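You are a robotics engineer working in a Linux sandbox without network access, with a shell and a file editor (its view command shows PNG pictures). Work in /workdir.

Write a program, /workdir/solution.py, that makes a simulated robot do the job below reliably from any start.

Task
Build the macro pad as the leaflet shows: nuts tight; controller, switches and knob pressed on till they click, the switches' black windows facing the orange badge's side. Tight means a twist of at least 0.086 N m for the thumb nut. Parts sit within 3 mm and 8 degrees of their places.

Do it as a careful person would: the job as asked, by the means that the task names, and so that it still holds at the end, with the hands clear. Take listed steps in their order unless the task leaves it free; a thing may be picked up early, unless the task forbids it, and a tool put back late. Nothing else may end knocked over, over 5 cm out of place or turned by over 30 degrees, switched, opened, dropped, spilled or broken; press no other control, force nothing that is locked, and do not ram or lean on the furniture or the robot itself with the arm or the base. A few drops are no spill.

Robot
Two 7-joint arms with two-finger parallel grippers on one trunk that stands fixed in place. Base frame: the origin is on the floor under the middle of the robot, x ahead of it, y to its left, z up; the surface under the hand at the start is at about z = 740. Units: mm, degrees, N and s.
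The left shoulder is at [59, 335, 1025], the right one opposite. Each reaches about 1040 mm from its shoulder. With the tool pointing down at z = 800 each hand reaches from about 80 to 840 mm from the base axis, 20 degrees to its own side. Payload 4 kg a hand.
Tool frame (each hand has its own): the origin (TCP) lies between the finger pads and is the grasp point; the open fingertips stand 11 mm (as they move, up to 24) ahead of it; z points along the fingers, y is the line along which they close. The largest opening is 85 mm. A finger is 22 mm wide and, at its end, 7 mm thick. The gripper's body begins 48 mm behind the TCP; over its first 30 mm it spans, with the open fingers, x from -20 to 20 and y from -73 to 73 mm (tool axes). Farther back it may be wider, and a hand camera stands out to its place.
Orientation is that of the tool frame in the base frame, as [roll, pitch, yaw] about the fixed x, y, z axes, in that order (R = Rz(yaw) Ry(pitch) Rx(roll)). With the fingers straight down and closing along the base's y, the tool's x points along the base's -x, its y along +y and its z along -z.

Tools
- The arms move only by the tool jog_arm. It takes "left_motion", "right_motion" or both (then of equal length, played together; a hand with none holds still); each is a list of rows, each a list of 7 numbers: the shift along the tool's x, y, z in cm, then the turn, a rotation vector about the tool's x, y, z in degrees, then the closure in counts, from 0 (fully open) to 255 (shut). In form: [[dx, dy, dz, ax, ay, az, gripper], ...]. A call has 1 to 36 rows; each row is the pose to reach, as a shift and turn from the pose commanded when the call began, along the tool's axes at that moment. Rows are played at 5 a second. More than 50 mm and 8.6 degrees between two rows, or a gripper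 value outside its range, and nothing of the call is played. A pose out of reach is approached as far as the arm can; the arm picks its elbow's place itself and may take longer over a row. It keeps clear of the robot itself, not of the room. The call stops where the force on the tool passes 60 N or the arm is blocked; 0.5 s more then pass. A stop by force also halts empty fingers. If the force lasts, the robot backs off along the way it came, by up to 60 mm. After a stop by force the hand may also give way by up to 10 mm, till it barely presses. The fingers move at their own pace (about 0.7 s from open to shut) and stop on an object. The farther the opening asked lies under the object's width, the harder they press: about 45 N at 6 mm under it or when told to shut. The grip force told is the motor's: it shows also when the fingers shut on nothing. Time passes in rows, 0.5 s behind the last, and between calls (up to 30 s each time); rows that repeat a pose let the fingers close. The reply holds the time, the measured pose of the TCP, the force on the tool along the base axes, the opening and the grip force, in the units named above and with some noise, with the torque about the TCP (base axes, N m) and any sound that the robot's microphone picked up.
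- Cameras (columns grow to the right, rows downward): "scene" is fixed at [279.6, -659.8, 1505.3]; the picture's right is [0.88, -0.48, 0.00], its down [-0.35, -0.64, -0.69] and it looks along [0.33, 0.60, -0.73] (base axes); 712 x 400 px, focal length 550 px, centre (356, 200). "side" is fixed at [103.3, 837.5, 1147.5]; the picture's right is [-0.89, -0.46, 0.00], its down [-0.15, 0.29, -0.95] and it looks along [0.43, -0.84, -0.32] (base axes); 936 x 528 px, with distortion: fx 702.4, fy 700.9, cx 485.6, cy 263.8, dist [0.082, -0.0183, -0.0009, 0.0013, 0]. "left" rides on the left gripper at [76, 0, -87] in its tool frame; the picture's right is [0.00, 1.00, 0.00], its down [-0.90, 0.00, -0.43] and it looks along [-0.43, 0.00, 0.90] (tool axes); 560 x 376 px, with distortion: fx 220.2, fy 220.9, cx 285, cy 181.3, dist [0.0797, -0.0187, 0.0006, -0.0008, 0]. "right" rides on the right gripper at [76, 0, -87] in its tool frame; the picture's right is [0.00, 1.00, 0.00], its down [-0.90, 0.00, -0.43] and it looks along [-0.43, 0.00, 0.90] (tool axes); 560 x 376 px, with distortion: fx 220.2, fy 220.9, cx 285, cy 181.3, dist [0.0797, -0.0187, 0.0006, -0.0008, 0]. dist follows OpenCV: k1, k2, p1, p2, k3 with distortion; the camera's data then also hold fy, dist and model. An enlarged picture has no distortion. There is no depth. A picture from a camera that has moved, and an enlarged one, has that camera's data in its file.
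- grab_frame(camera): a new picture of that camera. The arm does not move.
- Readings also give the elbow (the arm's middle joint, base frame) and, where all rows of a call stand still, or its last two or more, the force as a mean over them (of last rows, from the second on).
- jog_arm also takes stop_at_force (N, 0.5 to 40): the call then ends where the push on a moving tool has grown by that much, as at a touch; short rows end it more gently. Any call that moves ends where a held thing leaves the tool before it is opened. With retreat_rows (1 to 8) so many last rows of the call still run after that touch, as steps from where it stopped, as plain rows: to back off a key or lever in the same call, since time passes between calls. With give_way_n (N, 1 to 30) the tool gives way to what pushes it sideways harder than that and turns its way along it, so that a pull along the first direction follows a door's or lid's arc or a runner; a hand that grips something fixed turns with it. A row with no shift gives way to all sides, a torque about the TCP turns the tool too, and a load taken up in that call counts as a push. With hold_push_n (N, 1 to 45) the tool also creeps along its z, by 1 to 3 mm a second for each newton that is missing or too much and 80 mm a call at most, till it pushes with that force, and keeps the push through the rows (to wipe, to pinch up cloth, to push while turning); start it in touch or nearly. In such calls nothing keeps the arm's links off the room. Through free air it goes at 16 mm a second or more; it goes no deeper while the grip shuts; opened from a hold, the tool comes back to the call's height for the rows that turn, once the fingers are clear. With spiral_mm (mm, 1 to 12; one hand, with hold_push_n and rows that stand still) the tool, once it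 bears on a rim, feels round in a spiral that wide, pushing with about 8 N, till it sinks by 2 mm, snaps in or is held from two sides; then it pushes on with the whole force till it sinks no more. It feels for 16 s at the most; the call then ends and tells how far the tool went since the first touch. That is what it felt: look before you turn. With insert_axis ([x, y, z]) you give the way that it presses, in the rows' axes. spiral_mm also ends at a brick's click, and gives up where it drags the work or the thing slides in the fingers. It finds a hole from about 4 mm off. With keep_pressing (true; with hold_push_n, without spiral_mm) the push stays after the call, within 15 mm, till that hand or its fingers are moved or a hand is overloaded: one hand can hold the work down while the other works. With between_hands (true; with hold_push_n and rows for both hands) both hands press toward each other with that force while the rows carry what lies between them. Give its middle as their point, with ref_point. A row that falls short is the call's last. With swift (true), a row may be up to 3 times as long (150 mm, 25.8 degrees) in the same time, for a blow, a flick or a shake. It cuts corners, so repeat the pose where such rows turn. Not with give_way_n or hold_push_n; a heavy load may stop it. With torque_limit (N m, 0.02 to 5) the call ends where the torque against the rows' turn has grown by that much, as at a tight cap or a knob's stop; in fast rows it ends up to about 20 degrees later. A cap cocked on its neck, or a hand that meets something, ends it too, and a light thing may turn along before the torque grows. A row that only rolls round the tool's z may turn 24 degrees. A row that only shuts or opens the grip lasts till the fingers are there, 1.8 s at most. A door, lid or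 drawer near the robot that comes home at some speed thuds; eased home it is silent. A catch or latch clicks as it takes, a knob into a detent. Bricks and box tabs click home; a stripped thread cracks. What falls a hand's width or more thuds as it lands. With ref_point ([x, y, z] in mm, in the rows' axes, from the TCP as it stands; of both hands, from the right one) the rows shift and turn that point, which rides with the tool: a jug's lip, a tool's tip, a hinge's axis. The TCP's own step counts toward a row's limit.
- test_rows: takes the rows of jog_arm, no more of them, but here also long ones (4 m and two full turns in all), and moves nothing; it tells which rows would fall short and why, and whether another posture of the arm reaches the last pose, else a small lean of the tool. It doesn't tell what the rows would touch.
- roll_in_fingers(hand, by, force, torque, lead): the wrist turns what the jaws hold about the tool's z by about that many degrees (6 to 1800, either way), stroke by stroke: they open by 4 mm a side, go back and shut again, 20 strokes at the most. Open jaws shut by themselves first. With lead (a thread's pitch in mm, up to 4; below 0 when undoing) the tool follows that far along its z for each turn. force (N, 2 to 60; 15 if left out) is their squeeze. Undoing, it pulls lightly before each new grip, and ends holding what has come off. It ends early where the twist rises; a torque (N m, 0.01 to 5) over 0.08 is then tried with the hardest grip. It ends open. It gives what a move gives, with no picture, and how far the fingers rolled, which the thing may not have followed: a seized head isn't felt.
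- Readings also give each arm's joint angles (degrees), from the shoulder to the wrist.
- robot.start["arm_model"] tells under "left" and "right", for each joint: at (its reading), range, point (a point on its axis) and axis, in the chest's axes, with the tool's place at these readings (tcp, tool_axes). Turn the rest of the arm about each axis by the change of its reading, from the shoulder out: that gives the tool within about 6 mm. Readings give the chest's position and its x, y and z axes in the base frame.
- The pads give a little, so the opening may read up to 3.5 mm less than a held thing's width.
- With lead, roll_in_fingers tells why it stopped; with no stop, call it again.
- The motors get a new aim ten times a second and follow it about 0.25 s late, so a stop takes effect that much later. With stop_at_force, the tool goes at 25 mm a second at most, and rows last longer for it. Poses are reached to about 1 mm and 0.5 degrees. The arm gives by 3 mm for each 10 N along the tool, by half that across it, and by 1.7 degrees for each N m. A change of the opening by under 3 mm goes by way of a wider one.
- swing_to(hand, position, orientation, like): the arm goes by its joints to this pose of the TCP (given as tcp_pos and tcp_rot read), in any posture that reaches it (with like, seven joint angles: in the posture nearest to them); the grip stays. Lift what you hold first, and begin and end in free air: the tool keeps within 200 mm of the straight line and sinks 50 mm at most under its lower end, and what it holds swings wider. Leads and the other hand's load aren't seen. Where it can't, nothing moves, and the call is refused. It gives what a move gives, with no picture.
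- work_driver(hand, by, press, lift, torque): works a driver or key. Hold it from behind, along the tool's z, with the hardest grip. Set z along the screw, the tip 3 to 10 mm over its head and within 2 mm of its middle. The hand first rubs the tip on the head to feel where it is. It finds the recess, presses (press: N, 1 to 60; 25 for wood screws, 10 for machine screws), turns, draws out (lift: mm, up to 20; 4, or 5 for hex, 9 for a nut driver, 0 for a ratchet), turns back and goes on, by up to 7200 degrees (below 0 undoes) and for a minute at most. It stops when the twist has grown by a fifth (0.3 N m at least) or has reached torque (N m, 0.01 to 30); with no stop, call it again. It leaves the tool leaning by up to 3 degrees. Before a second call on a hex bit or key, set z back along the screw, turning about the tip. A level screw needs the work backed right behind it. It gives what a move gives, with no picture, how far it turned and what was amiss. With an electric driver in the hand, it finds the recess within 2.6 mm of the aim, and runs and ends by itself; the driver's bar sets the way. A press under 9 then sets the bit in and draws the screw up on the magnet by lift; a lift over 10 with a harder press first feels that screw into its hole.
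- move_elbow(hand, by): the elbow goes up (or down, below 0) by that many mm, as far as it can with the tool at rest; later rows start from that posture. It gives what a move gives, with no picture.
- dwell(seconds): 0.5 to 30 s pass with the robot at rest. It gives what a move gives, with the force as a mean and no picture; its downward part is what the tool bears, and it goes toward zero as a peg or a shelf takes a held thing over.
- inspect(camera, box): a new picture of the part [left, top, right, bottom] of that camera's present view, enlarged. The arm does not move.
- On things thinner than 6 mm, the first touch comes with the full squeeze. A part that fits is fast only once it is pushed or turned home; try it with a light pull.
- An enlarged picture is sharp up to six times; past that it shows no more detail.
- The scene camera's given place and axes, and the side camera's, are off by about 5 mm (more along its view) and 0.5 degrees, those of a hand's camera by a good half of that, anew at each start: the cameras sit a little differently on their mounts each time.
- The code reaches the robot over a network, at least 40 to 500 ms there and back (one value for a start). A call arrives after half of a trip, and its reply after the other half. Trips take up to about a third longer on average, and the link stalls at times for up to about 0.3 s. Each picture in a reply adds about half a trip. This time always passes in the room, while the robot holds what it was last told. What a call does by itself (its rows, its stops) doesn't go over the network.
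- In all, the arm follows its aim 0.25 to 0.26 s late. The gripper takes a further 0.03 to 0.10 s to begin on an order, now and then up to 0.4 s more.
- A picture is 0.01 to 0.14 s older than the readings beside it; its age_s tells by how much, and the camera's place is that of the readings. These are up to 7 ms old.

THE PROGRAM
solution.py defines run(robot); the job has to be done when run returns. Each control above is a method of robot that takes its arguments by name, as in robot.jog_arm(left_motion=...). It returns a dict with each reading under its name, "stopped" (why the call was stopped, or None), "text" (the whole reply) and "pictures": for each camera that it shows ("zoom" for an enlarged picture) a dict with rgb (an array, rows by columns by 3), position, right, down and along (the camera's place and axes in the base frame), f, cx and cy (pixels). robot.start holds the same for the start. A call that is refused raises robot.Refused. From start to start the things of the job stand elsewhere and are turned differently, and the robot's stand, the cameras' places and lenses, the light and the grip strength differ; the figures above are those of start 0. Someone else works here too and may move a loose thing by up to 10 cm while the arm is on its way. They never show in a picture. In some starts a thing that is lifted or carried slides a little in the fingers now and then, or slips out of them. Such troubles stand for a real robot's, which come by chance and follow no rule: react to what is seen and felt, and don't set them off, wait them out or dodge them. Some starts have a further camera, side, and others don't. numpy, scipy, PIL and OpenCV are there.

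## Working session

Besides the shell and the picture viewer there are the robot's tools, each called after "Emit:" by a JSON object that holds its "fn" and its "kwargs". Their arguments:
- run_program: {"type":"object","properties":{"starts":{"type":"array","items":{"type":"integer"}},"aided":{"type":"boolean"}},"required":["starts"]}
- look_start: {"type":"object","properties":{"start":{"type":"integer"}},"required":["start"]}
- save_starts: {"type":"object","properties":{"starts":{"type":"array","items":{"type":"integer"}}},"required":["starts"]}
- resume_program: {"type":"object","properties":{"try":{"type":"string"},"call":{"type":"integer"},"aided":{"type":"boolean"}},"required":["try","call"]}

Start 0 reads:
time: 0.0
left_tcp_pos: [511.9, 182.3, 980.1]
left_tcp_rot: [180.0, 0.0, 180.0]
left_ft_force: [0.5, -0.9, -0.9]
left_ft_torque: [-0.01, -0.02, 0.02]
left_opening: 85.0
left_grip_force: 0.0
left_joint angles: [-7.3, 31.6, -41.0, 84.6, 21.2, 71.8, 143.8]
left_elbow: [275.6, 362.9, 1386.1]
right_tcp_pos: [487.4, -240.2, 991.8]
right_tcp_rot: [-180.0, 0.0, 180.0]
right_ft_force: [-0.2, 0.0, -0.1]
right_ft_torque: [-0.01, 0.03, -0.01]
right_opening: 85.3
right_grip_force: 0.0
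right_joint angles: [-25.8, 32.1, -59.9, 90.5, 28.6, 74.2, 141.6]
right_elbow: [252.6, -432.6, 1383.1]
chest position: [0.0, 0.2, 1024.6]
chest axes: [[1.0, -0.0002, 0.0], [0.0002, 1.0, 0.0], [0.0, 0.0, 1.0]]
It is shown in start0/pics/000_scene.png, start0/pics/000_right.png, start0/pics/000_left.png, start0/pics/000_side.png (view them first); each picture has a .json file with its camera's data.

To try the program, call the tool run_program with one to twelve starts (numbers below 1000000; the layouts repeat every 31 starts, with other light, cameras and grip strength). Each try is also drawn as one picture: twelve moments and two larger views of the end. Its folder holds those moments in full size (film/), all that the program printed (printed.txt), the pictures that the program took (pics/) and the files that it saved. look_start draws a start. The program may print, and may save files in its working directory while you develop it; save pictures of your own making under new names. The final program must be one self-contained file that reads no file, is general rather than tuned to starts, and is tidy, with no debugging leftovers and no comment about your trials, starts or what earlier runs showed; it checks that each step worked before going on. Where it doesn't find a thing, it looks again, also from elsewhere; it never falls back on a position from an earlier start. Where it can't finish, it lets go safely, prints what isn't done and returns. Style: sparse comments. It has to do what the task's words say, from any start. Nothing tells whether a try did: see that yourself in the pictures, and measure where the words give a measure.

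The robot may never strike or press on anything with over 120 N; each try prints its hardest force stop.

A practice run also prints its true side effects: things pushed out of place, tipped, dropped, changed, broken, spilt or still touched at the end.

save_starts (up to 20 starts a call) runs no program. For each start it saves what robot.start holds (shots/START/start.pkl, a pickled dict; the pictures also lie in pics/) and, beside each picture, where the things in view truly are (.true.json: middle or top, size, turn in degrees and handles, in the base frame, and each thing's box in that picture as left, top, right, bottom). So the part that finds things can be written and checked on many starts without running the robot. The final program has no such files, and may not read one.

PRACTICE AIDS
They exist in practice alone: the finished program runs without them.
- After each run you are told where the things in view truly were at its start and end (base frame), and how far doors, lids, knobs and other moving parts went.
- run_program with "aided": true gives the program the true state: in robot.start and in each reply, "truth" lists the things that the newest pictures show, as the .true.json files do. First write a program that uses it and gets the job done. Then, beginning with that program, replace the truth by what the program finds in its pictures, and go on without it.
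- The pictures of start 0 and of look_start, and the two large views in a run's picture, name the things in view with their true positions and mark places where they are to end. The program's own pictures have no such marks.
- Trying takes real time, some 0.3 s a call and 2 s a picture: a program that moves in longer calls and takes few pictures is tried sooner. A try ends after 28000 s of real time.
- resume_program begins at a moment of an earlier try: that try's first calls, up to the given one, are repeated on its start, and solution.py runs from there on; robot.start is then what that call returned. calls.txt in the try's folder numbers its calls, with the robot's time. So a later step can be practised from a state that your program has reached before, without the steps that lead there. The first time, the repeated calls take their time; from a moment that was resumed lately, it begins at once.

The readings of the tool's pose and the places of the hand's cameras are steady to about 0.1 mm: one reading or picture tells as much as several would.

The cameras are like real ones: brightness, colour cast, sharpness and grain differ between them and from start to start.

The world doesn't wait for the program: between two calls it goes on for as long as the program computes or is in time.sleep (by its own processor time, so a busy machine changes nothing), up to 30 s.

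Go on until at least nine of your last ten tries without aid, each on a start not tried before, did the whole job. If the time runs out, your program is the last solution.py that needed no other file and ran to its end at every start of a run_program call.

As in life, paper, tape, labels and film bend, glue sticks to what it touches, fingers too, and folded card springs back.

```bash
cd /workdir; ls -laR . | head -60; cat start0/pics/*.json; nproc; free -g; python3 -c "import cv2, scipy, numpy; print(cv2.__version__, scipy.__version__, numpy.__version__)"; pip list 2>/dev/null | head -80
```

```text
.:
total 16
drwxr-xr-x  4 agent agent 4096 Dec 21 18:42 .
drwxr-xr-x 22 root  root  4096 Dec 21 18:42 ..
drwxr-xr-x  2 agent agent 4096 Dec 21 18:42 pics
drwxr-xr-x  3 agent agent 4096 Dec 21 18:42 start0

./pics:
total 8
drwxr-xr-x 2 agent agent 4096 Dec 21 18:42 .
drwxr-xr-x 4 agent agent 4096 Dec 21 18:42 ..

./start0:
total 12
drwxr-xr-x 3 agent agent 4096 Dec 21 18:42 .
drwxr-xr-x 4 agent agent 4096 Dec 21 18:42 ..
drwxr-xr-x 2 agent agent 4096 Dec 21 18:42 pics

./start0/pics:
total 1588
drwxr-xr-x 2 agent agent   4096 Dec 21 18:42 .
drwxr-xr-x 3 agent agent   4096 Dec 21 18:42 ..
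-rw-r--r-- 1 agent agent    272 Jan  1  1970 000_left.json
-rw-r--r-- 1 agent agent 278583 Jan  1  1970 000_left.png
-rw-r--r-- 1 agent agent    273 Jan  1  1970 000_right.json
-rw-r--r-- 1 agent agent 277338 Jan  1  1970 000_right.png
-rw-r--r-- 1 agent agent    197 Jan  1  1970 000_scene.json
-rw-r--r-- 1 agent agent 391035 Jan  1  1970 000_scene.png
-rw-r--r-- 1 agent agent    271 Jan  1  1970 000_side.json
-rw-r--r-- 1 agent agent 643684 Jan  1  1970 000_side.png
{"position": [436.1, 182.6, 1067.4], "right": [0.0027, 1.0, 0.0001], "down": [0.9021, -0.0025, 0.4316], "along": [0.4316, -0.001, -0.9021], "f": 220.2, "cx": 285.0, "cy": 181.3, "fy": 220.9, "dist": [0.0797, -0.0187, 0.0006, -0.0008, 0], "model": "radial", "age_s": 0.032}{"position": [411.5, -239.5, 1078.4], "right": [0.0029, 1.0, 0.0001], "down": [0.9022, -0.0025, 0.4314], "along": [0.4314, -0.0012, -0.9022], "f": 220.2, "cx": 285.0, "cy": 181.3, "fy": 220.9, "dist": [0.0797, -0.0187, 0.0006, -0.0008, 0], "model": "radial", "age_s": 0.04}{"position": [279.6, -659.8, 1505.3], "right": [0.8799, -0.4751, 0.0], "down": [-0.3452, -0.6393, -0.6872], "along": [0.3265, 0.6047, -0.7265], "f": 549.5, "cx": 356.0, "cy": 200.0, "age_s": 0.079}{"position": [103.3, 837.5, 1147.5], "right": [-0.89, -0.456, 0.0], "down": [-0.1476, 0.288, -0.9462], "along": [0.4315, -0.8421, -0.3236], "f": 702.4, "cx": 485.6, "cy": 263.8, "fy": 700.9, "dist": [0.082, -0.0183, -0.0009, 0.0013, 0], "model": "radial", "age_s": 0.064}2
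               total        used        free      shared  buff/cache   available
Mem:               3           0           3           0           0           3
Swap:              0           0           0
4.12.0 1.16.1 2.3.5
```

View /workdir/start0/pics/000_scene.png

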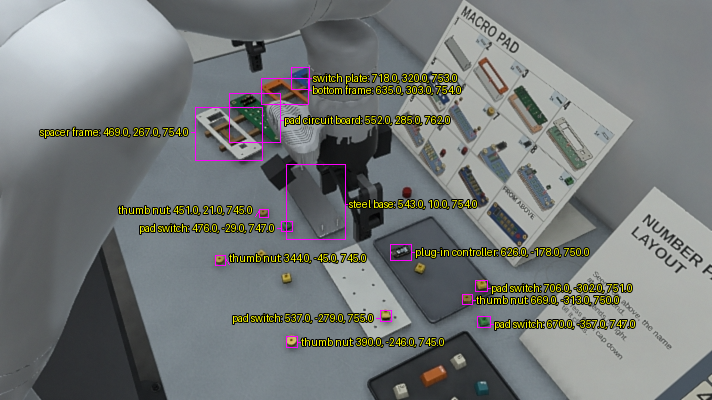

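View /workdir/start0/pics/000_right.png

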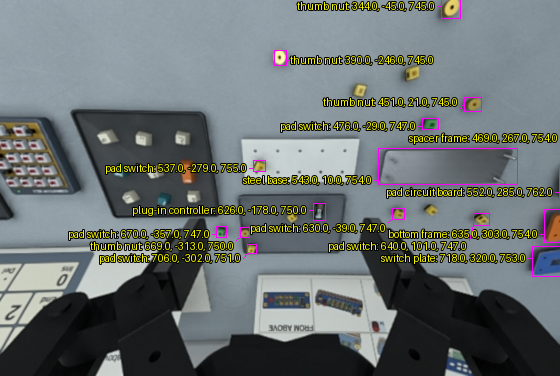

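View /workdir/start0/pics/000_left.png

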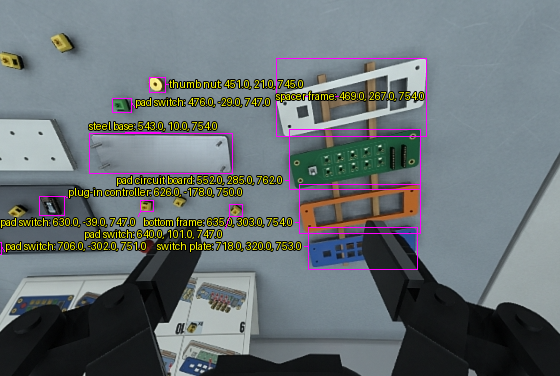

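View /workdir/start0/pics/000_side.png

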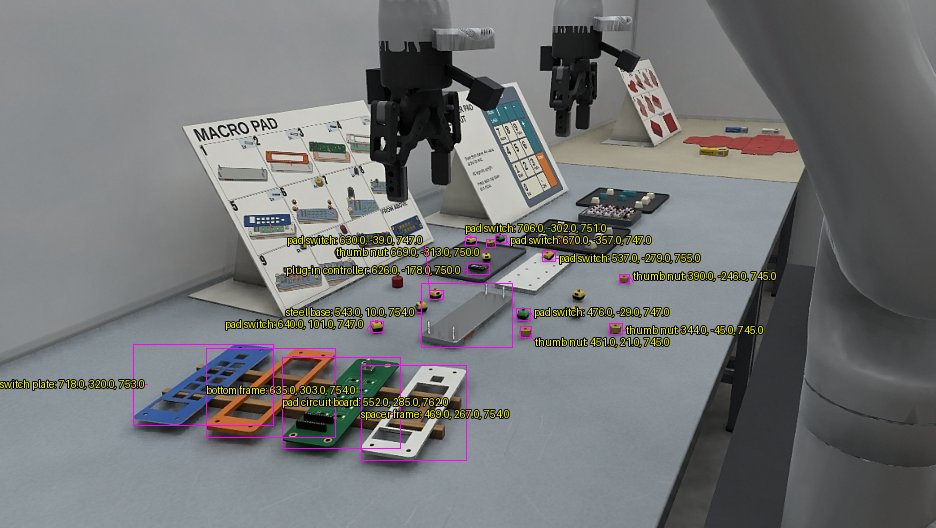

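Emit:
{"fn": "save_starts", "kwargs": {"starts": [0,1,2,3,4,5,6,7,8,9,10,11,12,13,14,15]}}

```text
shots/0: start.pkl, pics/000_scene.true.json, pics/000_right.true.json, pics/000_left.true.json, pics/000_side.true.json
shots/1: start.pkl, pics/000_scene.true.json, pics/000_right.true.json, pics/000_left.true.json, pics/000_side.true.json
shots/2: start.pkl, pics/000_scene.true.json, pics/000_right.true.json, pics/000_left.true.json, pics/000_side.true.json
shots/3: start.pkl, pics/000_scene.true.json, pics/000_right.true.json, pics/000_left.true.json, pics/000_side.true.json
shots/4: start.pkl, pics/000_scene.true.json, pics/000_right.true.json, pics/000_left.true.json, pics/000_side.true.json
shots/5: start.pkl, pics/000_scene.true.json, pics/000_right.true.json, pics/000_left.true.json, pics/000_side.true.json
shots/6: start.pkl, pics/000_scene.true.json, pics/000_right.true.json, pics/000_left.true.json, pics/000_side.true.json
shots/7: start.pkl, pics/000_scene.true.json, pics/000_right.true.json, pics/000_left.true.json, pics/000_side.true.json
shots/8: start.pkl, pics/000_scene.true.json, pics/000_right.true.json, pics/000_left.true.json, pics/000_side.true.json
shots/9: start.pkl, pics/000_scene.true.json, pics/000_right.true.json, pics/000_left.true.json, pics/000_side.true.json
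shots/10: start.pkl, pics/000_scene.true.json, pics/000_right.true.json, pics/000_left.true.json, pics/000_side.true.json
shots/11: start.pkl, pics/000_scene.true.json, pics/000_right.true.json, pics/000_left.true.json, pics/000_side.true.json
shots/12: start.pkl, pics/000_scene.true.json, pics/000_right.true.json, pics/000_left.true.json, pics/000_side.true.json
shots/13: start.pkl, pics/000_scene.true.json, pics/000_right.true.json, pics/000_left.true.json, pics/000_side.true.json
shots/14: start.pkl, pics/000_scene.true.json, pics/000_right.true.json, pics/000_left.true.json, pics/000_side.true.json
shots/15: start.pkl, pics/000_scene.true.json, pics/000_right.true.json, pics/000_left.true.json, pics/000_side.true.json
```

```bash
cd /workdir; cat > solution.py <<'E'
import pickle
def run(robot):
    s=robot.start
    print({k:(type(v).__name__ if k in('pictures','truth','arm_model') else v) for k,v in s.items()})
    print(s['arm_model'])
    for t in s.get('truth',[]): print(t)
    r=robot.inspect(camera='scene',box=[380,0,640,280])
    print(r['text'])
    print({k:v for k,v in r['pictures']['zoom'].items() if k!='rgb'}, r['pictures']['zoom']['rgb'].shape)
    robot.inspect(camera='scene',box=[400,0,540,140])
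    robot.inspect(camera='scene',box=[500,60,640,200])
    robot.inspect(camera='scene',box=[440,130,580,270])
    robot.inspect(camera='side',box=[180,90,440,320])
    robot.inspect(camera='side',box=[190,120,330,240])
    robot.inspect(camera='side',box=[290,110,430,230])
    robot.inspect(camera='side',box=[230,200,370,320])
    robot.inspect(camera='side',box=[120,330,480,480])
E
```

```text
(no output)
```

Emit:
{"fn": "run_program", "kwargs": {"starts": [0], "aided": true}}

```text
start 0: the program ran to its end; ended at 6 s after 9 calls; force stops 0; side effects: none; picture: runs/002_start0/film.png
truly, at the start (base frame, mm): steel base middle [543.0, 10.0, 754.0], turned -90.0 degrees; bottom frame middle [635.0, 303.0, 754.0], turned -78.0 degrees; pad circuit board middle [552.0, 285.0, 762.0], turned -78.0 degrees; spacer frame middle [469.0, 267.0, 754.0], turned -78.0 degrees; switch plate middle [718.0, 320.0, 753.0], turned -78.0 degrees; thumb nut middle [451.0, 21.0, 745.0], turned 120.0 degrees; thumb nut middle [390.0, -246.0, 745.0], turned 106.0 degrees; thumb nut middle [669.0, -313.0, 750.0], turned -146.0 degrees; thumb nut middle [344.0, -45.0, 745.0], turned 126.0 degrees; plug-in controller middle [626.0, -178.0, 750.0], turned 85.0 degrees; pad switch middle [630.0, -39.0, 747.0], turned -107.0 degrees; pad switch middle [640.0, 101.0, 747.0], turned -43.0 degrees; pad switch middle [706.0, -302.0, 751.0], turned 165.0 degrees; pad switch middle [537.0, -279.0, 755.0], turned 64.0 degrees; pad switch middle [476.0, -29.0, 747.0], turned 90.0 degrees; pad switch middle [670.0, -357.0, 747.0], turned 162.0 degrees
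truly, at the end (base frame, mm): steel base middle [543.0, 10.0, 754.0], turned -90.0 degrees; bottom frame middle [635.0, 303.0, 754.0], turned -78.0 degrees; pad circuit board middle [552.0, 285.0, 762.0], turned -78.0 degrees; spacer frame middle [469.0, 267.0, 754.0], turned -78.0 degrees; switch plate middle [718.0, 320.0, 753.0], turned -78.0 degrees; thumb nut middle [451.0, 21.0, 745.0], turned 120.0 degrees; thumb nut middle [390.0, -246.0, 745.0], turned 106.0 degrees; thumb nut middle [669.0, -313.0, 750.0], turned -146.0 degrees; thumb nut middle [344.0, -45.0, 745.0], turned 126.0 degrees; plug-in controller middle [626.0, -178.0, 750.0], turned 85.0 degrees; pad switch middle [630.0, -39.0, 747.0], turned -107.0 degrees; pad switch middle [640.0, 101.0, 747.0], turned -43.0 degrees; pad switch middle [706.0, -302.0, 751.0], turned 165.0 degrees; pad switch middle [537.0, -279.0, 755.0], turned 64.0 degrees; pad switch middle [476.0, -29.0, 747.0], turned 90.0 degrees; pad switch middle [670.0, -357.0, 747.0], turned 162.0 degrees
0.0, 754.0], 'size': [184.0, 56.0, 28.0], 'yaw': -90.0, 'tilt': 0, 'foot_top_z': [740.0, 768.0]}
{'name': 'bottom frame', 'centre': [635.0, 303.0, 754.0], 'size': [184.0, 56.0, 5.0], 'yaw': -78.0, 'tilt': 0, 'foot_top_z': [752.0, 757.0]}
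{'name': 'pad circuit board', 'centre': [552.0, 285.0, 762.0], 'size': [184.0, 56.0, 20.0], 'yaw': -78.0, 'tilt': 0, 'foot_top_z': [752.0, 772.0]}
{'name': 'spacer frame', 'centre': [469.0, 267.0, 754.0], 'size': [184.0, 56.0, 4.0], 'yaw': -78.0, 'tilt': 0, 'foot_top_z': [752.0, 756.0]}
{'name': 'switch plate', 'centre': [718.0, 320.0, 753.0], 'size': [184.0, 56.0, 2.0], 'yaw': -78.0, 'tilt': 0, 'foot_top_z': [752.0, 753.0]}
{'name': 'thumb nut', 'centre': [451.0, 21.0, 745.0], 'size': [16.0, 16.0, 11.0], 'yaw': 120.0, 'tilt': 0, 'foot_top_z': [740.0, 751.0]}
{'name': 'thumb nut', 'centre': [390.0, -246.0, 745.0], 'size': [16.0, 16.0, 11.0], 'yaw': 106.0, 'tilt': 0, 'foot_top_z': [740.0, 751.0]}
{'name': 'thumb nut', 'centre': [669.0, -313.0, 750.0], 'size': [16.0, 16.0, 11.0], 'yaw': -146.0, 'tilt': 13, 'foot_top_z': [742.0, 758.0]}
{'name': 'thumb nut', 'centre': [344.0, -45.0, 745.0], 'size': [16.0, 16.0, 11.0], 'yaw': 126.0, 'tilt': 0, 'foot_top_z': [740.0, 751.0]}
{'name': 'plug-in controller', 'centre': [626.0, -178.0, 750.0], 'size': [18.0, 34.0, 11.0], 'yaw': 85.0, 'tilt': 0, 'foot_top_z': [744.0, 755.0]}
{'name': 'pad switch', 'centre': [630.0, -39.0, 747.0], 'size': [16.0, 16.0, 14.0], 'yaw': -107.0, 'tilt': 0, 'foot_top_z': [740.0, 755.0]}
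{'name': 'pad switch', 'centre': [640.0, 101.0, 747.0], 'size': [16.0, 16.0, 14.0], 'yaw': -43.0, 'tilt': 0, 'foot_top_z': [740.0, 755.0]}
{'name': 'pad switch', 'centre': [706.0, -302.0, 751.0], 'size': [16.0, 16.0, 14.0], 'yaw': 165.0, 'tilt': 0, 'foot_top_z': [744.0, 758.0]}
{'name': 'pad switch', 'centre': [537.0, -279.0, 755.0], 'size': [16.0, 16.0, 14.0], 'yaw': 64.0, 'tilt': 30, 'foot_top_z': [745.0, 765.0]}
{'name': 'pad switch', 'centre': [476.0, -29.0, 747.0], 'size': [16.0, 16.0, 14.0], 'yaw': 90.0, 'tilt': 0, 'foot_top_z': [740.0, 755.0]}
{'name': 'pad switch', 'centre': [670.0, -357.0, 747.0], 'size': [16.0, 16.0, 14.0], 'yaw': 162.0, 'tilt': 0, 'foot_top_z': [740.0, 755.0]}
1.43 times; it has an f, cx and cy of its own
{'position': array([ 279.6, -659.8, 1505.3]), 'right': array([ 0.8799, -0.4751,  0.    ]), 'down': array([-0.3452, -0.6393, -0.6872]), 'along': array([ 0.3265,  0.6047, -0.7265]), 'f': 785.0, 'cx': 203.4, 'cy': 285.7, 'age_s': 0.071} (400, 712, 3)
```

```bash
cd /workdir; ls -R runs; cat runs/002_start0/printed.txt | cut -c1-3000 | head -20; cat runs/002_start0/calls.txt; cat shots/0/pics/000_scene.true.json | head -c 1500
```

```text
runs:
002_start0

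runs/002_start0:
calls.txt
film
film.png
pics
printed.txt
solution.py

runs/002_start0/film:
00_0s.png
01_0s.png
02_0s.png
03_6s.png
04_6s.png
05_6s.png
06_6s.png
07_6s.png
08_6s.png
09_6s.png
10_6s.png
11_6s.png

runs/002_start0/pics:
000_left.json
000_left.png
000_right.json
000_right.png
000_scene.json
000_scene.png
000_side.json
000_side.png
001_zoom.json
001_zoom.png
002_zoom.json
002_zoom.png
003_zoom.json
003_zoom.png
004_zoom.json
004_zoom.png
005_zoom.json
005_zoom.png
006_zoom.json
006_zoom.png
007_zoom.json
007_zoom.png
008_zoom.json
008_zoom.png
009_zoom.json
009_zoom.png
{'stopped': None, 'text': 'time: 0.0\nleft_tcp_pos: [511.9, 182.3, 980.1]\nleft_tcp_rot: [180.0, 0.0, 180.0]\nleft_ft_force: [0.5, -0.9, -0.9]\nleft_ft_torque: [-0.01, -0.02, 0.02]\nleft_opening: 85.0\nleft_grip_force: 0.0\nleft_joint angles: [-7.3, 31.6, -41.0, 84.6, 21.2, 71.8, 143.8]\nleft_elbow: [275.6, 362.9, 1386.1]\nright_tcp_pos: [487.4, -240.2, 991.8]\nright_tcp_rot: [-180.0, 0.0, 180.0]\nright_ft_force: [-0.2, 0.0, -0.1]\nright_ft_torque: [-0.01, 0.03, -0.01]\nright_opening: 85.3\nright_grip_force: 0.0\nright_joint angles: [-25.8, 32.1, -59.9, 90.5, 28.6, 74.2, 141.6]\nright_elbow: [252.6, -432.6, 1383.1]\nchest position: [0.0, 0.2, 1024.6]\nchest axes: [[1.0, -0.0002, 0.0], [0.0002, 1.0, 0.0], [0.0, 0.0, 1.0]]', 'time': 0.0, 'left_tcp_pos': [511.9, 182.3, 980.1], 'left_tcp_rot': [180.0, 0.0, 180.0], 'left_ft_force': [0.5, -0.9, -0.9], 'left_ft_torque': [-0.01, -0.02, 0.02], 'left_opening': 85.0, 'left_grip_force': 0.0, 'left_joint angles': [-7.3, 31.6, -41.0, 84.6, 21.2, 71.8, 143.8], 'left_elbow': [275.6, 362.9, 1386.1], 'right_tcp_pos': [487.4, -240.2, 991.8], 'right_tcp_rot': [-180.0, 0.0, 180.0], 'right_ft_force': [-0.2, 0.0, -0.1], 'right_ft_torque': [-0.01, 0.03, -0.01], 'right_opening':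 85.3, 'right_grip_force': 0.0, 'right_joint angles': [-25.8, 32.1, -59.9, 90.5, 28.6, 74.2, 141.6], 'right_elbow': [252.6, -432.6, 1383.1], 'chest position': [0.0, 0.2, 1024.6], 'chest axes': [[1.0, -0.0002, 0.0], [0.0002, 1.0, 0.0], [0.0, 0.0, 1.0]], 'truth': 'list', 'pictures': 'dict', 'arm_model': 'dict'}
{'left': {'at': [-7.25, 31.57, -41.04, 84.56, 21.22, 71.79, 143.79], 'range': [[-175.0, 175.0], [-126.0, 126.0], [-175.0, 175.0], [2.0, 145.0], [-175.0, 175.0], [-117.0, 117.0], [-175.0, 175.0]], 'point': [[60.0, 330.0, -128.4], [59.3, 335.3, 0.0], [167.8, 355.6, 179.3], [274.1, 364.2, 360.7], [430.9, 242.0, 297.8], [512.0, 182.4, 264.7], [511.9, 182.3, 97.3]], 'axis': [[0.0, 0.0, -1.0], [-0.1263, 0.992, 0.0], [0.5193, 0.0661, 0.852], [0.4597, 0.8189, -0.3437], [0.7664, -0.5613, -0.3123], [0.5909, 0.8068, 0.0001], [0.0002, 0.0, -1.0]], 'slides': [False, False, False, False, False, False, False], 'tcp': [511.9, 182.3, -44.8], 'tool_axes': [[-1.0, 0.0001, -0.0002], [0.0001, 1.0, 0.0], [0.0002, 0.0, -1.0]]}, 'right': {'at': [-25.77, 32.1, -59.95, 90.46, 28.57, 74.16, 141.63], 'range': [[-175.0, 175.0], [-126.0, 126.0], [-175.0, 175.0], [2.0, 145.0], [-175.0, 175.0], [-117.0, 117.0], [-175.0, 175.0]], 'point': [[60.0, -330.0, -128.4], [57.7, -334.8, 0.0], [155.6, -389.2, 178.2], [253.4, -432.9, 359.4], [407.9, -303.6, 305.4], [487.7, -240.2, 276.5], [487.6, -240.1, 109.0]], 'axis': [[0.0, 0.0, 1.0], [0.4348, 0.9005, 0.0], [-0.4786, 0.2311, -0.8471], [-0.4426, 0.7697, 0.46], [-0.7545, -0.5969, 0.2729], [-0.6205, 0.7842, 0.0], [-0.0001, -0.0001, 1.0]], 'slides': [False, False, False, False, False, False, False], 'tcp': [487.6, -240.1, -33.0], 'tool_axes': [[-1.0, 0.0004, -0.0001], [0.0004, 1.0, 0.0001], [0.0001, 0.0001, -1.0]]}}
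{'name': 'steel base', 'centre': [543.0, 10.0, 754.0], 'size': [184.0, 56.0, 28.0], 'yaw': -90.0, 'tilt': 0, 'foot_top_z': [740.0, 768.0]}
{'name': 'bottom frame', 'centre': [635.0, 303.0, 754.0], 'size': [184.0, 56.0, 5.0], 'yaw': -78.0, 'tilt': 0, 'foot_top_z': [752.0, 757.0]}
{'name': 'pad circuit board', 'centre': [552.0, 285.0, 762.0], 'size': [184.0, 56.0, 20.0], 'yaw': -78.0, 'tilt': 0, 'foot_top_z': [752.0, 772.0]}
{'name': 'spacer frame', 'centre': [469.0, 267.0, 754.0], 'size': [184.0, 56.0, 4.0], 'yaw': -78.0, 'tilt': 0, 'foot_top_z': [752.0, 756.0]}
{'name': 'switch plate', 'centre': [718.0, 320.0, 753.0], 'size': [184.0, 56.0, 2.0], 'yaw': -78.0, 'tilt': 0, 'foot_top_z': [752.0, 753.0]}
{'name': 'thumb nut', 'centre': [451.0, 21.0, 745.0], 'size': [16.0, 16.0, 11.0], 'yaw': 120.0, 'tilt': 0, 'foot_top_z': [740.0, 751.0]}
{'name': 'thumb nut', 'centre': [390.0, -246.0, 745.0], 'size': [16.0, 16.0, 11.0], 'yaw': 106.0, 'tilt': 0, 'foot_top_z': [740.0, 751.0]}
{'name': 'thumb nut', 'centre': [669.0, -313.0, 750.0], 'size': [16.0, 16.0, 11.0], 'yaw': -146.0, 'tilt': 13, 'foot_top_z': [742.0, 758.0]}
{'name': 'thumb nut', 'centre': [344.0, -45.0, 745.0], 'size': [16.0, 16.0, 11.0], 'yaw': 126.0, 'tilt': 0, 'foot_top_z': [740.0, 751.0]}
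{'name': 'plug-in controller', 'centre': [626.0, -178.0, 750.0], 'size': [18.0, 34.0, 11.0], 'yaw': 85.0, 'tilt': 0, 'foot_top_z': [744.0, 755.0]}
{'name': 'pad switch', 'centre': [630.0, -39.0, 747.0], 'size': [16.0, 16.0, 14.0], 'yaw': -107.0, 'tilt': 0, 'foot_top_z': [740.0, 755.0]}
{'name': 'pad switch', 'centre': [640.0, 101.0, 747.0], 'size': [16.0, 16.0, 14.0], 'yaw': -43.0, 'tilt': 0, 'foot_top_z': [740.0, 755.0]}
{'name': 'pad switch', 'centre': [706.0, -302.0, 751.0], 'size': [16.0, 16.0, 14.0], 'yaw': 165.0, 'tilt': 0, 'foot_top_z': [744.0, 758.0]}
{'name': 'pad switch', 'centre': [537.0, -279.0, 755.0], 'size': [16.0, 16.0, 14.0], 'yaw': 64.0, 'tilt': 30, 'foot_top_z': [745.0, 765.0]}
{'name': 'pad switch', 'centre': [476.0, -29.0, 747.0], 'size': [16.0, 16.0, 14.0], 'yaw': 90.0, 'tilt': 0, 'foot_top_z': [740.0, 755.0]}
{'name': 'pad switch', 'centre': [670.0, -357.0, 747.0], 'size': [16.0, 16.0, 14.0], 'yaw': 162.0, 'tilt': 0, 'foot_top_z': [740.0, 755.0]}
1.43 times; it has an f, cx and cy of its own
{'position': array([ 279.6, -659.8, 1505.3]), 'right': array([ 0.8799, -0.4751,  0.    ]), 'down': array([-0.3452, -0.6393, -0.6872]), 'along': array([ 0.3265,  0.6047, -0.7265]), 'f': 785.0, 'cx': 203.4, 'cy': 285.7, 'age_s': 0.071} (400, 712, 3)
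1 0.3 s inspect
2 0.9 s inspect
3 1.5 s inspect
4 2.2 s inspect
5 2.7 s inspect
6 3.4 s inspect
7 4.0 s inspect
8 4.6 s inspect
9 5.2 s inspect
{"time_s": 0.0, "things": [{"name": "steel base", "centre": [543.0, 10.0, 754.0], "size": [184.0, 56.0, 28.0], "yaw": -90.0, "tilt": 0, "foot_top_z": [740.0, 768.0], "box": [286, 164, 345, 239]}, {"name": "bottom frame", "centre": [635.0, 303.0, 754.0], "size": [184.0, 56.0, 5.0], "yaw": -78.0, "tilt": 0, "foot_top_z": [752.0, 757.0], "box": [261, 78, 308, 104]}, {"name": "pad circuit board", "centre": [552.0, 285.0, 762.0], "size": [184.0, 56.0, 20.0], "yaw": -78.0, "tilt": 0, "foot_top_z": [752.0, 772.0], "box": [229, 93, 280, 142]}, {"name": "spacer frame", "centre": [469.0, 267.0, 754.0], "size": [184.0, 56.0, 4.0], "yaw": -78.0, "tilt": 0, "foot_top_z": [752.0, 756.0], "box": [195, 107, 262, 160]}, {"name": "switch plate", "centre": [718.0, 320.0, 753.0], "size": [184.0, 56.0, 2.0], "yaw": -78.0, "tilt": 0, "foot_top_z": [752.0, 753.0], "box": [291, 67, 309, 89]}, {"name": "thumb nut", "centre": [451.0, 21.0, 745.0], "size": [16.0, 16.0, 11.0], "yaw": 120.0, "tilt": 0, "foot_top_z": [740.0, 751.0], "box": [259, 209, 268, 217]}, {"name": "thumb nut", "centre": [390.0, -246.0, 745.0], "size": [16.0, 16.0, 11.0], "yaw": 106.0, "tilt": 0, "foot_top_z": [740.0, 751.0], "box": [286, 336, 297, 347]}, {"name": "thumb nut", "centre": [669.0, -313.0, 750.0], "size": [16.0, 16.0, 11.0], "yaw": -146.0, "tilt": 13, "foot_top_z": [742.0, 758.0], "box": [462, 294, 472, 304]}, {"name": "thumb nut", "centre": [344.0, -45.0, 745.0], "size": [16.0, 16.0, 11.0], "yaw": 126.0, "tilt": 0, "fo
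```

View /workdir/runs/002_start0/pics/001_zoom.png

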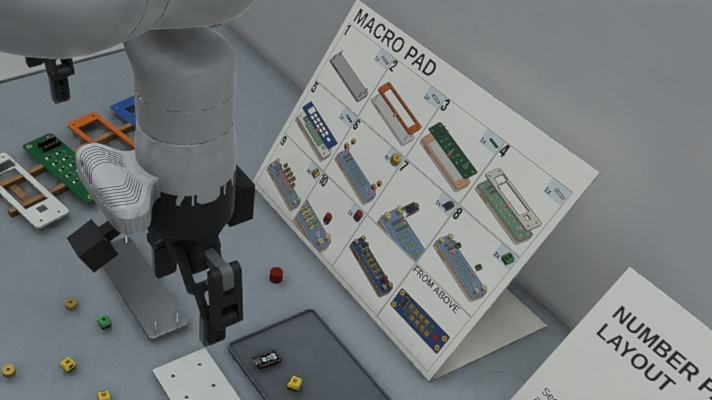

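View /workdir/runs/002_start0/pics/005_zoom.png

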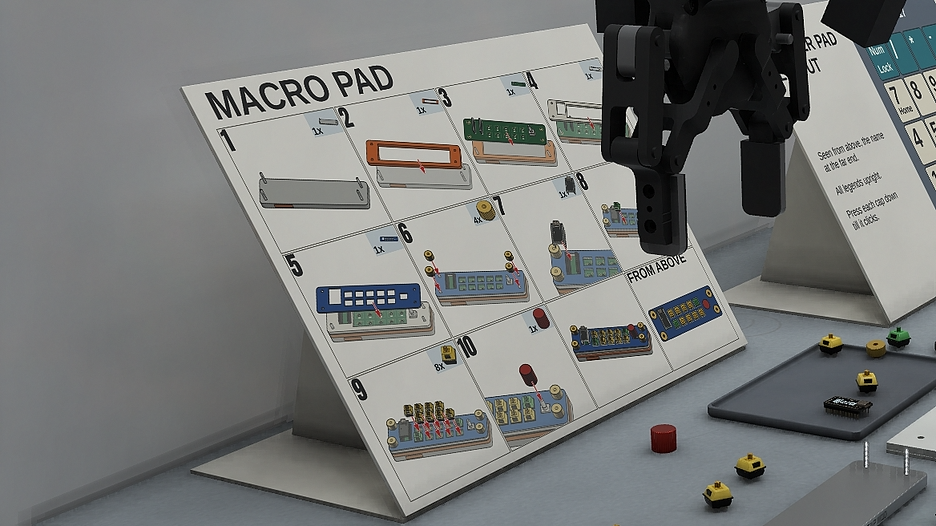

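View /workdir/runs/002_start0/pics/009_zoom.png

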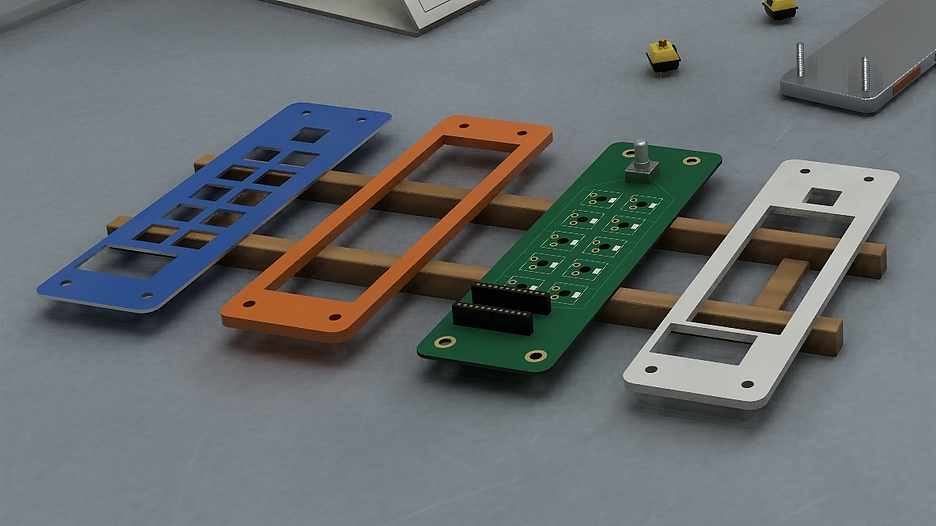

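View /workdir/runs/002_start0/film.png

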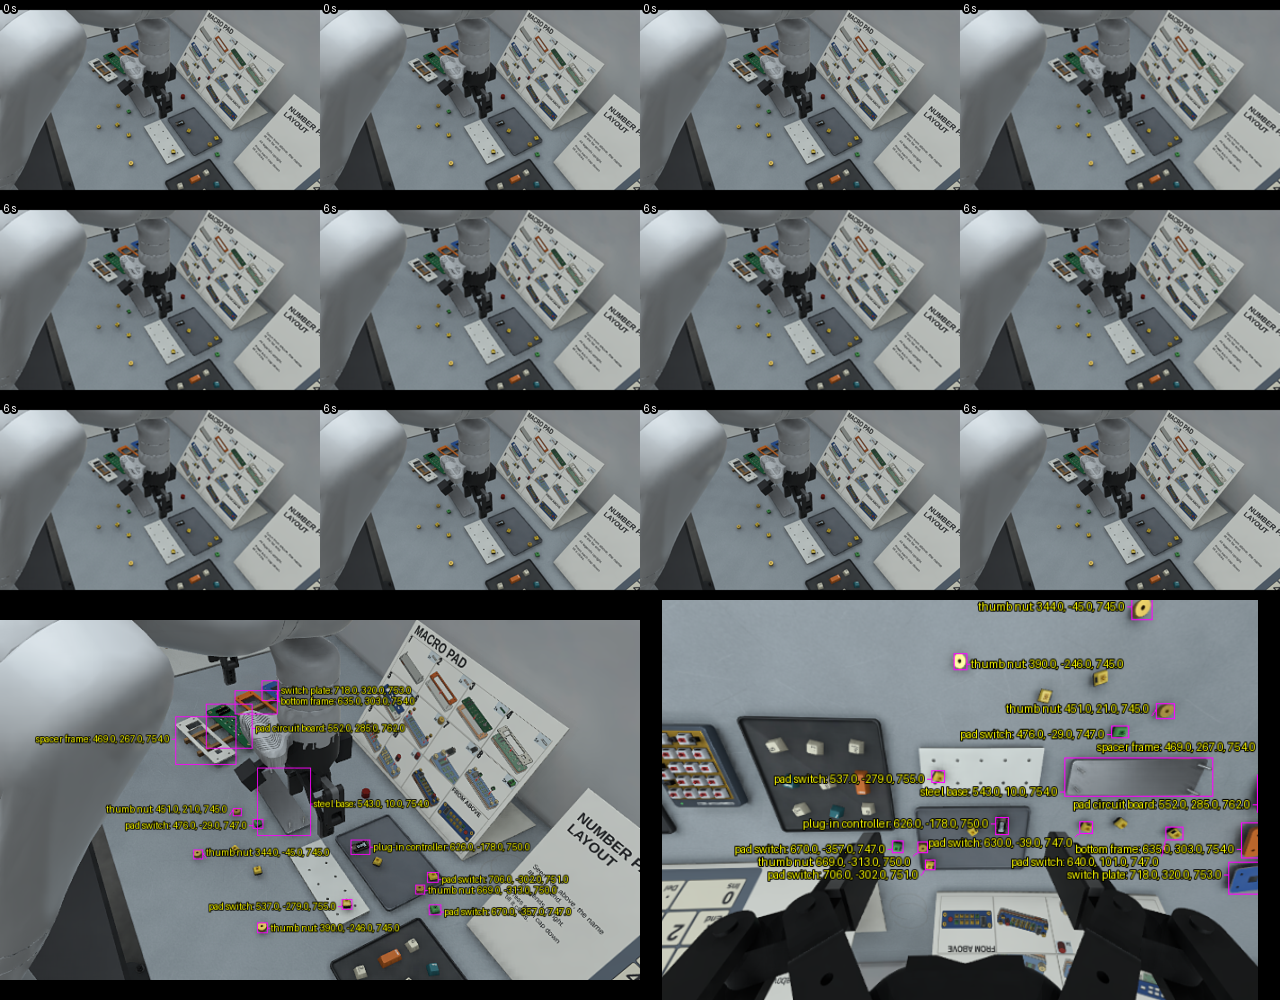

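```bash
cd /workdir; mkdir -p dev; cat > dev/mont.py <<'E'
import sys,cv2,numpy as np
def mont(files,out,cols=2,w=None,label=True):
    ims=[]
    for f in files:
        im=cv2.imread(f) if isinstance(f,str) else f
        if im is None: im=np.zeros((100,100,3),np.uint8)
        if w: im=cv2.resize(im,(w,int(im.shape[0]*w/im.shape[1])),interpolation=cv2.INTER_AREA)
        if label and isinstance(f,str): cv2.putText(im,'/'.join(f.split('/')[-3::2]),(3,12),0,0.4,(0,255,255),1)
        ims.append(im)
    H=max(i.shape[0] for i in ims);W=max(i.shape[1] for i in ims)
    rows=(len(ims)+cols-1)//cols
    o=np.zeros((H*rows,W*cols,3),np.uint8)
    for k,i in enumerate(ims): o[k//cols*H:k//cols*H+i.shape[0],k%cols*W:k%cols*W+i.shape[1]]=i
    cv2.imwrite(out,o)
if __name__=='__main__':
    mont(sys.argv[4:],sys.argv[1],int(sys.argv[2]),int(sys.argv[3]) or None)
E
python3 dev/mont.py dev/m1.png 2 0 shots/{1,2,3,4,5,6}/pics/000_scene.png
python3 dev/mont.py dev/m2.png 2 0 shots/{7,8,9,10,11,12}/pics/000_scene.png
ls shots/*/pics/000_side.png | wc -l
python3 - <<'E'
import json,glob,pickle
for s in range(16):
    st=pickle.load(open(f'/workdir/shots/{s}/start.pkl','rb'))
    T={}
    for f in glob.glob(f'/workdir/shots/{s}/pics/*.true.json'):
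        for t in json.load(open(f))['things']:
            T[(t['name'],tuple(t['centre']))]=t
    print('==',s,st['left_tcp_pos'],st['right_tcp_pos'],st['chest position'],list(st['pictures']), [ (round(p['f']),p['rgb'].shape) for p in st['pictures'].values()])
    print('  '+'; '.join(f"{k[0]} {[int(x) for x in k[1]]} y{t['yaw']:.0f}"+(f" TILT{t['tilt']}" if t['tilt'] else '') for k,t in sorted(T.items())))
E
```

```text
16
== 0 [511.9, 182.3, 980.1] [487.4, -240.2, 991.8] [0.0, 0.2, 1024.6] ['scene', 'right', 'left', 'side'] [(550, (400, 712, 3)), (220, (376, 560, 3)), (220, (376, 560, 3)), (702, (528, 936, 3))]
  bottom frame [635, 303, 754] y-78; pad circuit board [552, 285, 762] y-78; pad switch [476, -29, 747] y90; pad switch [537, -279, 755] y64 TILT30; pad switch [630, -39, 747] y-107; pad switch [640, 101, 747] y-43; pad switch [670, -357, 747] y162; pad switch [706, -302, 751] y165; plug-in controller [626, -178, 750] y85; spacer frame [469, 267, 754] y-78; steel base [543, 10, 754] y-90; switch plate [718, 320, 753] y-78; thumb nut [344, -45, 745] y126; thumb nut [390, -246, 745] y106; thumb nut [451, 21, 745] y120; thumb nut [669, -313, 750] y-146 TILT13
== 1 [510.0, 290.0, 1002.9] [437.5, -141.9, 1078.8] [-0.0, 0.0, 1024.7] ['scene', 'right', 'left', 'side'] [(480, (400, 712, 3)), (220, (376, 560, 3)), (220, (376, 560, 3)), (702, (528, 936, 3))]
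  bottom frame [742, 326, 754] y-85; pad circuit board [502, 270, 750] y-70; pad switch [515, 17, 747] y5; pad switch [586, 21, 747] y39; pad switch [632, -45, 748] y-36 TILT110; pad switch [681, -213, 752] y-111 TILT111; pad switch [681, 40, 747] y150; pad switch [728, -300, 747] y-5; plug-in controller [728, 36, 746] y-72; spacer frame [573, 311, 754] y-85; steel base [540, 87, 754] y-178; switch plate [827, 333, 753] y-85; thumb nut [480, -238, 745] y-132; thumb nut [675, 159, 745] y46; thumb nut [700, -15, 745] y-107; thumb nut [718, 79, 745] y64
== 2 [451.5, 302.6, 1042.0] [502.5, -206.3, 984.0] [0.0, 0.0, 1024.9] ['scene', 'right', 'left', 'side'] [(550, (400, 712, 3)), (220, (376, 560, 3)), (220, (376, 560, 3)), (702, (528, 936, 3))]
  bottom frame [680, 304, 754] y-80; pad circuit board [596, 290, 762] y-80; pad switch [351, -170, 747] y-16; pad switch [396, -166, 747] y76; pad switch [450, -189, 747] y-142; pad switch [450, -86, 747] y100; pad switch [646, 5, 747] y-147; pad switch [678, -118, 751] y35; plug-in controller [617, 46, 746] y72; spacer frame [512, 276, 754] y-80; steel base [469, 110, 754] y180; switch plate [764, 318, 753] y-80; thumb nut [381, 15, 745] y-11; thumb nut [468, -37, 745] y-40; thumb nut [642, -103, 749] y138; thumb nut [701, 40, 745] y22
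== 3 [466.4, 279.2, 1072.0] [429.4, -164.5, 1070.5] [0.0, -0.0, 1024.8] ['scene', 'right', 'left', 'side'] [(453, (400, 712, 3)), (220, (376, 560, 3)), (220, (376, 560, 3)), (608, (528, 936, 3))]
  bottom frame [665, 344, 754] y-106; pad circuit board [830, 253, 758] y-30 TILT5; pad switch [445, -145, 747] y33; pad switch [475, 116, 747] y91; pad switch [494, 34, 747] y-141; pad switch [518, -146, 747] y-141; pad switch [525, -48, 747] y-2; pad switch [530, -258, 747] y51; plug-in controller [745, -231, 750] y-27; spacer frame [502, 390, 754] y-106; steel base [648, 78, 754] y-177; switch plate [747, 321, 753] y-106; thumb nut [408, -135, 745] y-67; thumb nut [498, 164, 745] y-88; thumb nut [666, 0, 745] y71; thumb nut [724, -13, 745] y163
== 4 [513.6, 177.9, 1021.9] [479.3, -256.4, 1039.8] [-0.0, 0.0, 1024.7] ['scene', 'right', 'left', 'side'] [(550, (400, 712, 3)), (220, (376, 560, 3)), (220, (376, 560, 3)), (659, (528, 936, 3))]
  bottom frame [560, 362, 754] y-100; pad circuit board [734, 358, 758] y-170 TILT5; pad switch [497, -227, 755] y-164; pad switch [560, 12, 747] y-44; pad switch [589, -222, 748] y-87 TILT119; pad switch [676, 91, 747] y-156; pad switch [694, -158, 751] y117; pad switch [715, -172, 752] y-4 TILT110; plug-in controller [671, -27, 746] y-13; spacer frame [393, 393, 754] y-100; steel base [490, 148, 754] y1; switch plate [644, 347, 753] y-100; thumb nut [358, -92, 745] y-52; thumb nut [623, -89, 749] y-114; thumb nut [660, 159, 745] y40; thumb nut [670, -344, 745] y-169
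== 5 [541.6, 316.6, 997.1] [431.5, -158.7, 1080.9] [0.1, 0.0, 1024.8] ['scene', 'right', 'left', 'side'] [(433, (400, 712, 3)), (220, (376, 560, 3)), (220, (376, 560, 3)), (702, (528, 936, 3))]
  bottom frame [634, 287, 754] y-81; pad circuit board [550, 274, 762] y-81; pad switch [427, -59, 747] y-113; pad switch [561, -329, 753] y-61 TILT139; pad switch [634, -44, 747] y-17; pad switch [694, -320, 747] y22; pad switch [735, -13, 747] y-129; pad switch [756, 42, 747] y-44; plug-in controller [572, 128, 746] y62; spacer frame [466, 261, 754] y-81; steel base [437, 33, 754] y161; switch plate [718, 300, 753] y-81; thumb nut [416, -117, 745] y-105; thumb nut [677, 108, 745] y-49; thumb nut [722, 85, 745] y-90; thumb nut [809, -128, 745] y-29
== 6 [490.4, 234.4, 1027.4] [436.3, -145.1, 1081.6] [-0.1, 0.0, 1024.8] ['scene', 'right', 'left', 'side'] [(490, (400, 712, 3)), (220, (376, 560, 3)), (220, (376, 560, 3)), (702, (528, 936, 3))]
  bottom frame [700, 249, 754] y-72; pad circuit board [619, 223, 762] y-72; pad switch [374, -174, 747] y-68; pad switch [483, -5, 747] y89; pad switch [501, 71, 747] y109; pad switch [643, 89, 747] y120; pad switch [655, -46, 747] y-38; pad switch [746, -327, 748] y-23 TILT110; plug-in controller [646, 17, 746] y-153; spacer frame [538, 197, 754] y-72; steel base [425, 126, 754] y-86; switch plate [781, 275, 753] y-72; thumb nut [367, -225, 745] y78; thumb nut [553, 41, 745] y48; thumb nut [561, -330, 745] y-82; thumb nut [697, -57, 745] y153
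== 7 [518.8, 162.1, 986.7] [500.9, -211.2, 1000.4] [0.1, -0.2, 1024.8] ['scene', 'right', 'left', 'side'] [(479, (400, 712, 3)), (220, (376, 560, 3)), (220, (376, 560, 3)), (702, (528, 936, 3))]
  bottom frame [770, 256, 754] y-89; pad circuit board [572, 3, 750] y84; pad switch [479, 74, 747] y-35; pad switch [494, -61, 747] y-180; pad switch [503, -206, 755] y81; pad switch [643, -159, 751] y6; pad switch [688, -247, 751] y52; pad switch [717, -145, 751] y98; plug-in controller [435, -6, 746] y155; spacer frame [600, 254, 754] y-89; steel base [694, 30, 754] y61; switch plate [855, 257, 753] y-89; thumb nut [356, -106, 745] y-147; thumb nut [502, 120, 745] y-152; thumb nut [650, -233, 749] y-103; thumb nut [692, -92, 745] y41
== 8 [540.8, 319.6, 983.1] [512.4, -180.9, 1010.5] [-0.0, -0.3, 1024.7] ['scene', 'right', 'left', 'side'] [(542, (400, 712, 3)), (220, (376, 560, 3)), (220, (376, 560, 3)), (702, (528, 936, 3))]
  bottom frame [650, 346, 754] y-82; pad circuit board [566, 334, 762] y-82; pad switch [489, -291, 748] y-36 TILT110; pad switch [492, -62, 747] y107; pad switch [599, 118, 747] y-35; pad switch [626, -71, 755] y-87 TILT30; pad switch [673, -216, 752] y88 TILT119; pad switch [679, -185, 751] y-12; plug-in controller [739, -42, 746] y-154; spacer frame [482, 323, 754] y-82; steel base [467, 23, 754] y179; switch plate [734, 357, 753] y-82; thumb nut [409, -246, 745] y133; thumb nut [613, 82, 745] y-173; thumb nut [690, 43, 745] y-4; thumb nut [786, 13, 745] y-46
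== 9 [513.0, 179.5, 994.8] [477.5, -259.8, 1079.1] [0.1, 0.1, 1024.9] ['scene', 'right', 'left', 'side'] [(500, (400, 712, 3)), (220, (376, 560, 3)), (220, (376, 560, 3)), (702, (528, 936, 3))]
  bottom frame [658, 272, 754] y-83; pad circuit board [574, 261, 762] y-83; pad switch [466, 75, 747] y-80; pad switch [471, -155, 747] y7; pad switch [496, -220, 747] y18; pad switch [544, -372, 748] y54 TILT119; pad switch [670, -76, 747] y11; pad switch [806, -347, 748] y-69 TILT111; plug-in controller [669, -31, 746] y99; spacer frame [489, 250, 754] y-83; steel base [479, -60, 754] y152; switch plate [742, 283, 753] y-83; thumb nut [680, -273, 749] y-114; thumb nut [683, 136, 745] y130; thumb nut [752, -299, 749] y104; thumb nut [790, -304, 747] y-11 TILT39
== 10 [505.9, 198.2, 979.5] [545.1, -312.1, 981.6] [0.2, 0.0, 1024.8] ['scene', 'right', 'left', 'side'] [(475, (400, 712, 3)), (220, (376, 560, 3)), (220, (376, 560, 3)), (702, (528, 936, 3))]
  bottom frame [592, 294, 754] y-78; pad circuit board [508, 277, 762] y-78; pad switch [431, -193, 747] y74; pad switch [489, -81, 747] y173; pad switch [528, -91, 747] y-115; pad switch [655, -88, 749] y-136 TILT140; pad switch [739, -251, 751] y-6; pad switch [762, -130, 748] y-5 TILT110; plug-in controller [661, 114, 746] y161; spacer frame [425, 260, 754] y-78; steel base [507, 39, 754] y-132; switch plate [675, 311, 753] y-78; thumb nut [593, -282, 745] y-82; thumb nut [630, 45, 745] y119; thumb nut [658, -38, 745] y100; thumb nut [707, 115, 745] y159
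== 11 [503.9, 203.2, 1043.3] [474.3, -265.5, 1040.2] [0.0, 0.1, 1024.6] ['scene', 'right', 'left', 'side'] [(482, (400, 712, 3)), (220, (376, 560, 3)), (220, (376, 560, 3)), (702, (528, 936, 3))]
  bottom frame [764, 181, 754] y-81; pad circuit board [680, 167, 762] y-81; pad switch [448, -418, 748] y107 TILT111; pad switch [541, 13, 747] y-131; pad switch [544, -376, 748] y-157 TILT110; pad switch [711, -148, 747] y-34; pad switch [720, 17, 747] y-147; pad switch [733, -269, 752] y-164 TILT110; plug-in controller [377, -169, 746] y-176; spacer frame [596, 153, 754] y-81; steel base [514, -103, 754] y14; switch plate [848, 195, 753] y-81; thumb nut [424, -271, 745] y155; thumb nut [465, -359, 745] y-119; thumb nut [673, -115, 745] y162; thumb nut [741, -52, 745] y-136
== 12 [540.7, 236.2, 986.2] [513.6, -177.2, 1046.9] [0.1, 0.1, 1024.8] ['scene', 'right', 'left', 'side'] [(550, (400, 712, 3)), (220, (376, 560, 3)), (220, (376, 560, 3)), (702, (528, 936, 3))]
  bottom frame [681, 344, 754] y-78; pad circuit board [822, 424, 759] y24 TILT6; pad switch [429, -41, 747] y136; pad switch [464, -160, 747] y-41; pad switch [599, 3, 747] y-43; pad switch [605, -46, 747] y-159; pad switch [647, -137, 751] y-170; pad switch [698, -171, 751] y-169; plug-in controller [636, 84, 746] y-154; spacer frame [515, 307, 754] y-78; steel base [467, 68, 754] y-1; switch plate [764, 362, 753] y-77; thumb nut [378, -118, 745] y-12; thumb nut [700, -303, 745] y163; thumb nut [761, -151, 745] y54; thumb nut [763, -316, 745] y177
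== 13 [521.4, 152.9, 1036.1] [426.0, -338.0, 1076.2] [0.1, -0.0, 1024.8] ['scene', 'right', 'left', 'side'] [(514, (400, 712, 3)), (220, (376, 560, 3)), (220, (376, 560, 3)), (702, (528, 936, 3))]
  bottom frame [713, 224, 754] y-97; pad circuit board [628, 235, 762] y-97; pad switch [508, -208, 747] y138 TILT72; pad switch [616, -90, 747] y-158; pad switch [630, -303, 747] y-84; pad switch [750, -275, 751] y-4; pad switch [750, -137, 747] y101; pad switch [850, -401, 747] y35; plug-in controller [539, -25, 746] y-78; spacer frame [544, 246, 754] y-97; steel base [723, -8, 754] y117; switch plate [797, 213, 753] y-97; thumb nut [422, -77, 745] y-19; thumb nut [515, 22, 745] y-102; thumb nut [519, -82, 745] y-177; thumb nut [683, -254, 749] y-74
== 14 [499.0, 215.5, 1029.8] [485.3, -244.7, 1034.4] [0.1, 0.1, 1024.8] ['scene', 'right', 'left', 'side'] [(550, (400, 712, 3)), (220, (376, 560, 3)), (220, (376, 560, 3)), (702, (528, 936, 3))]
  bottom frame [580, 377, 754] y-70; pad circuit board [594, 40, 750] y-5; pad switch [442, -54, 747] y58; pad switch [582, 239, 747] y5; pad switch [595, -105, 748] y95 TILT111; pad switch [697, 183, 747] y-86; pad switch [715, -191, 751] y-36; pad switch [745, -7, 747] y-26; plug-in controller [656, -98, 750] y0; spacer frame [419, 320, 754] y-70; steel base [403, 146, 754] y-176; switch plate [660, 406, 753] y-70; thumb nut [455, 26, 745] y-40; thumb nut [556, 174, 745] y2; thumb nut [704, 4, 745] y119; thumb nut [756, 262, 745] y178
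== 15 [519.2, 160.3, 1037.6] [475.3, -264.1, 1082.7] [0.1, 0.1, 1024.8] ['scene', 'right', 'left', 'side'] [(550, (400, 712, 3)), (220, (376, 560, 3)), (220, (376, 560, 3)), (702, (528, 936, 3))]
  bottom frame [602, 245, 754] y-87; pad circuit board [360, 125, 750] y101; pad switch [378, -41, 747] y-126; pad switch [447, -245, 747] y141; pad switch [463, -179, 747] y-60; pad switch [501, -257, 755] y-117; pad switch [611, -17, 747] y67; pad switch [619, -89, 747] y149; plug-in controller [441, 84, 746] y-111; spacer frame [432, 237, 754] y-87; steel base [543, -2, 754] y-85; switch plate [687, 250, 753] y-87; thumb nut [437, 14, 745] y32; thumb nut [663, -95, 745] y100; thumb nut [721, -135, 749] y128; thumb nut [750, -356, 745] y99
```

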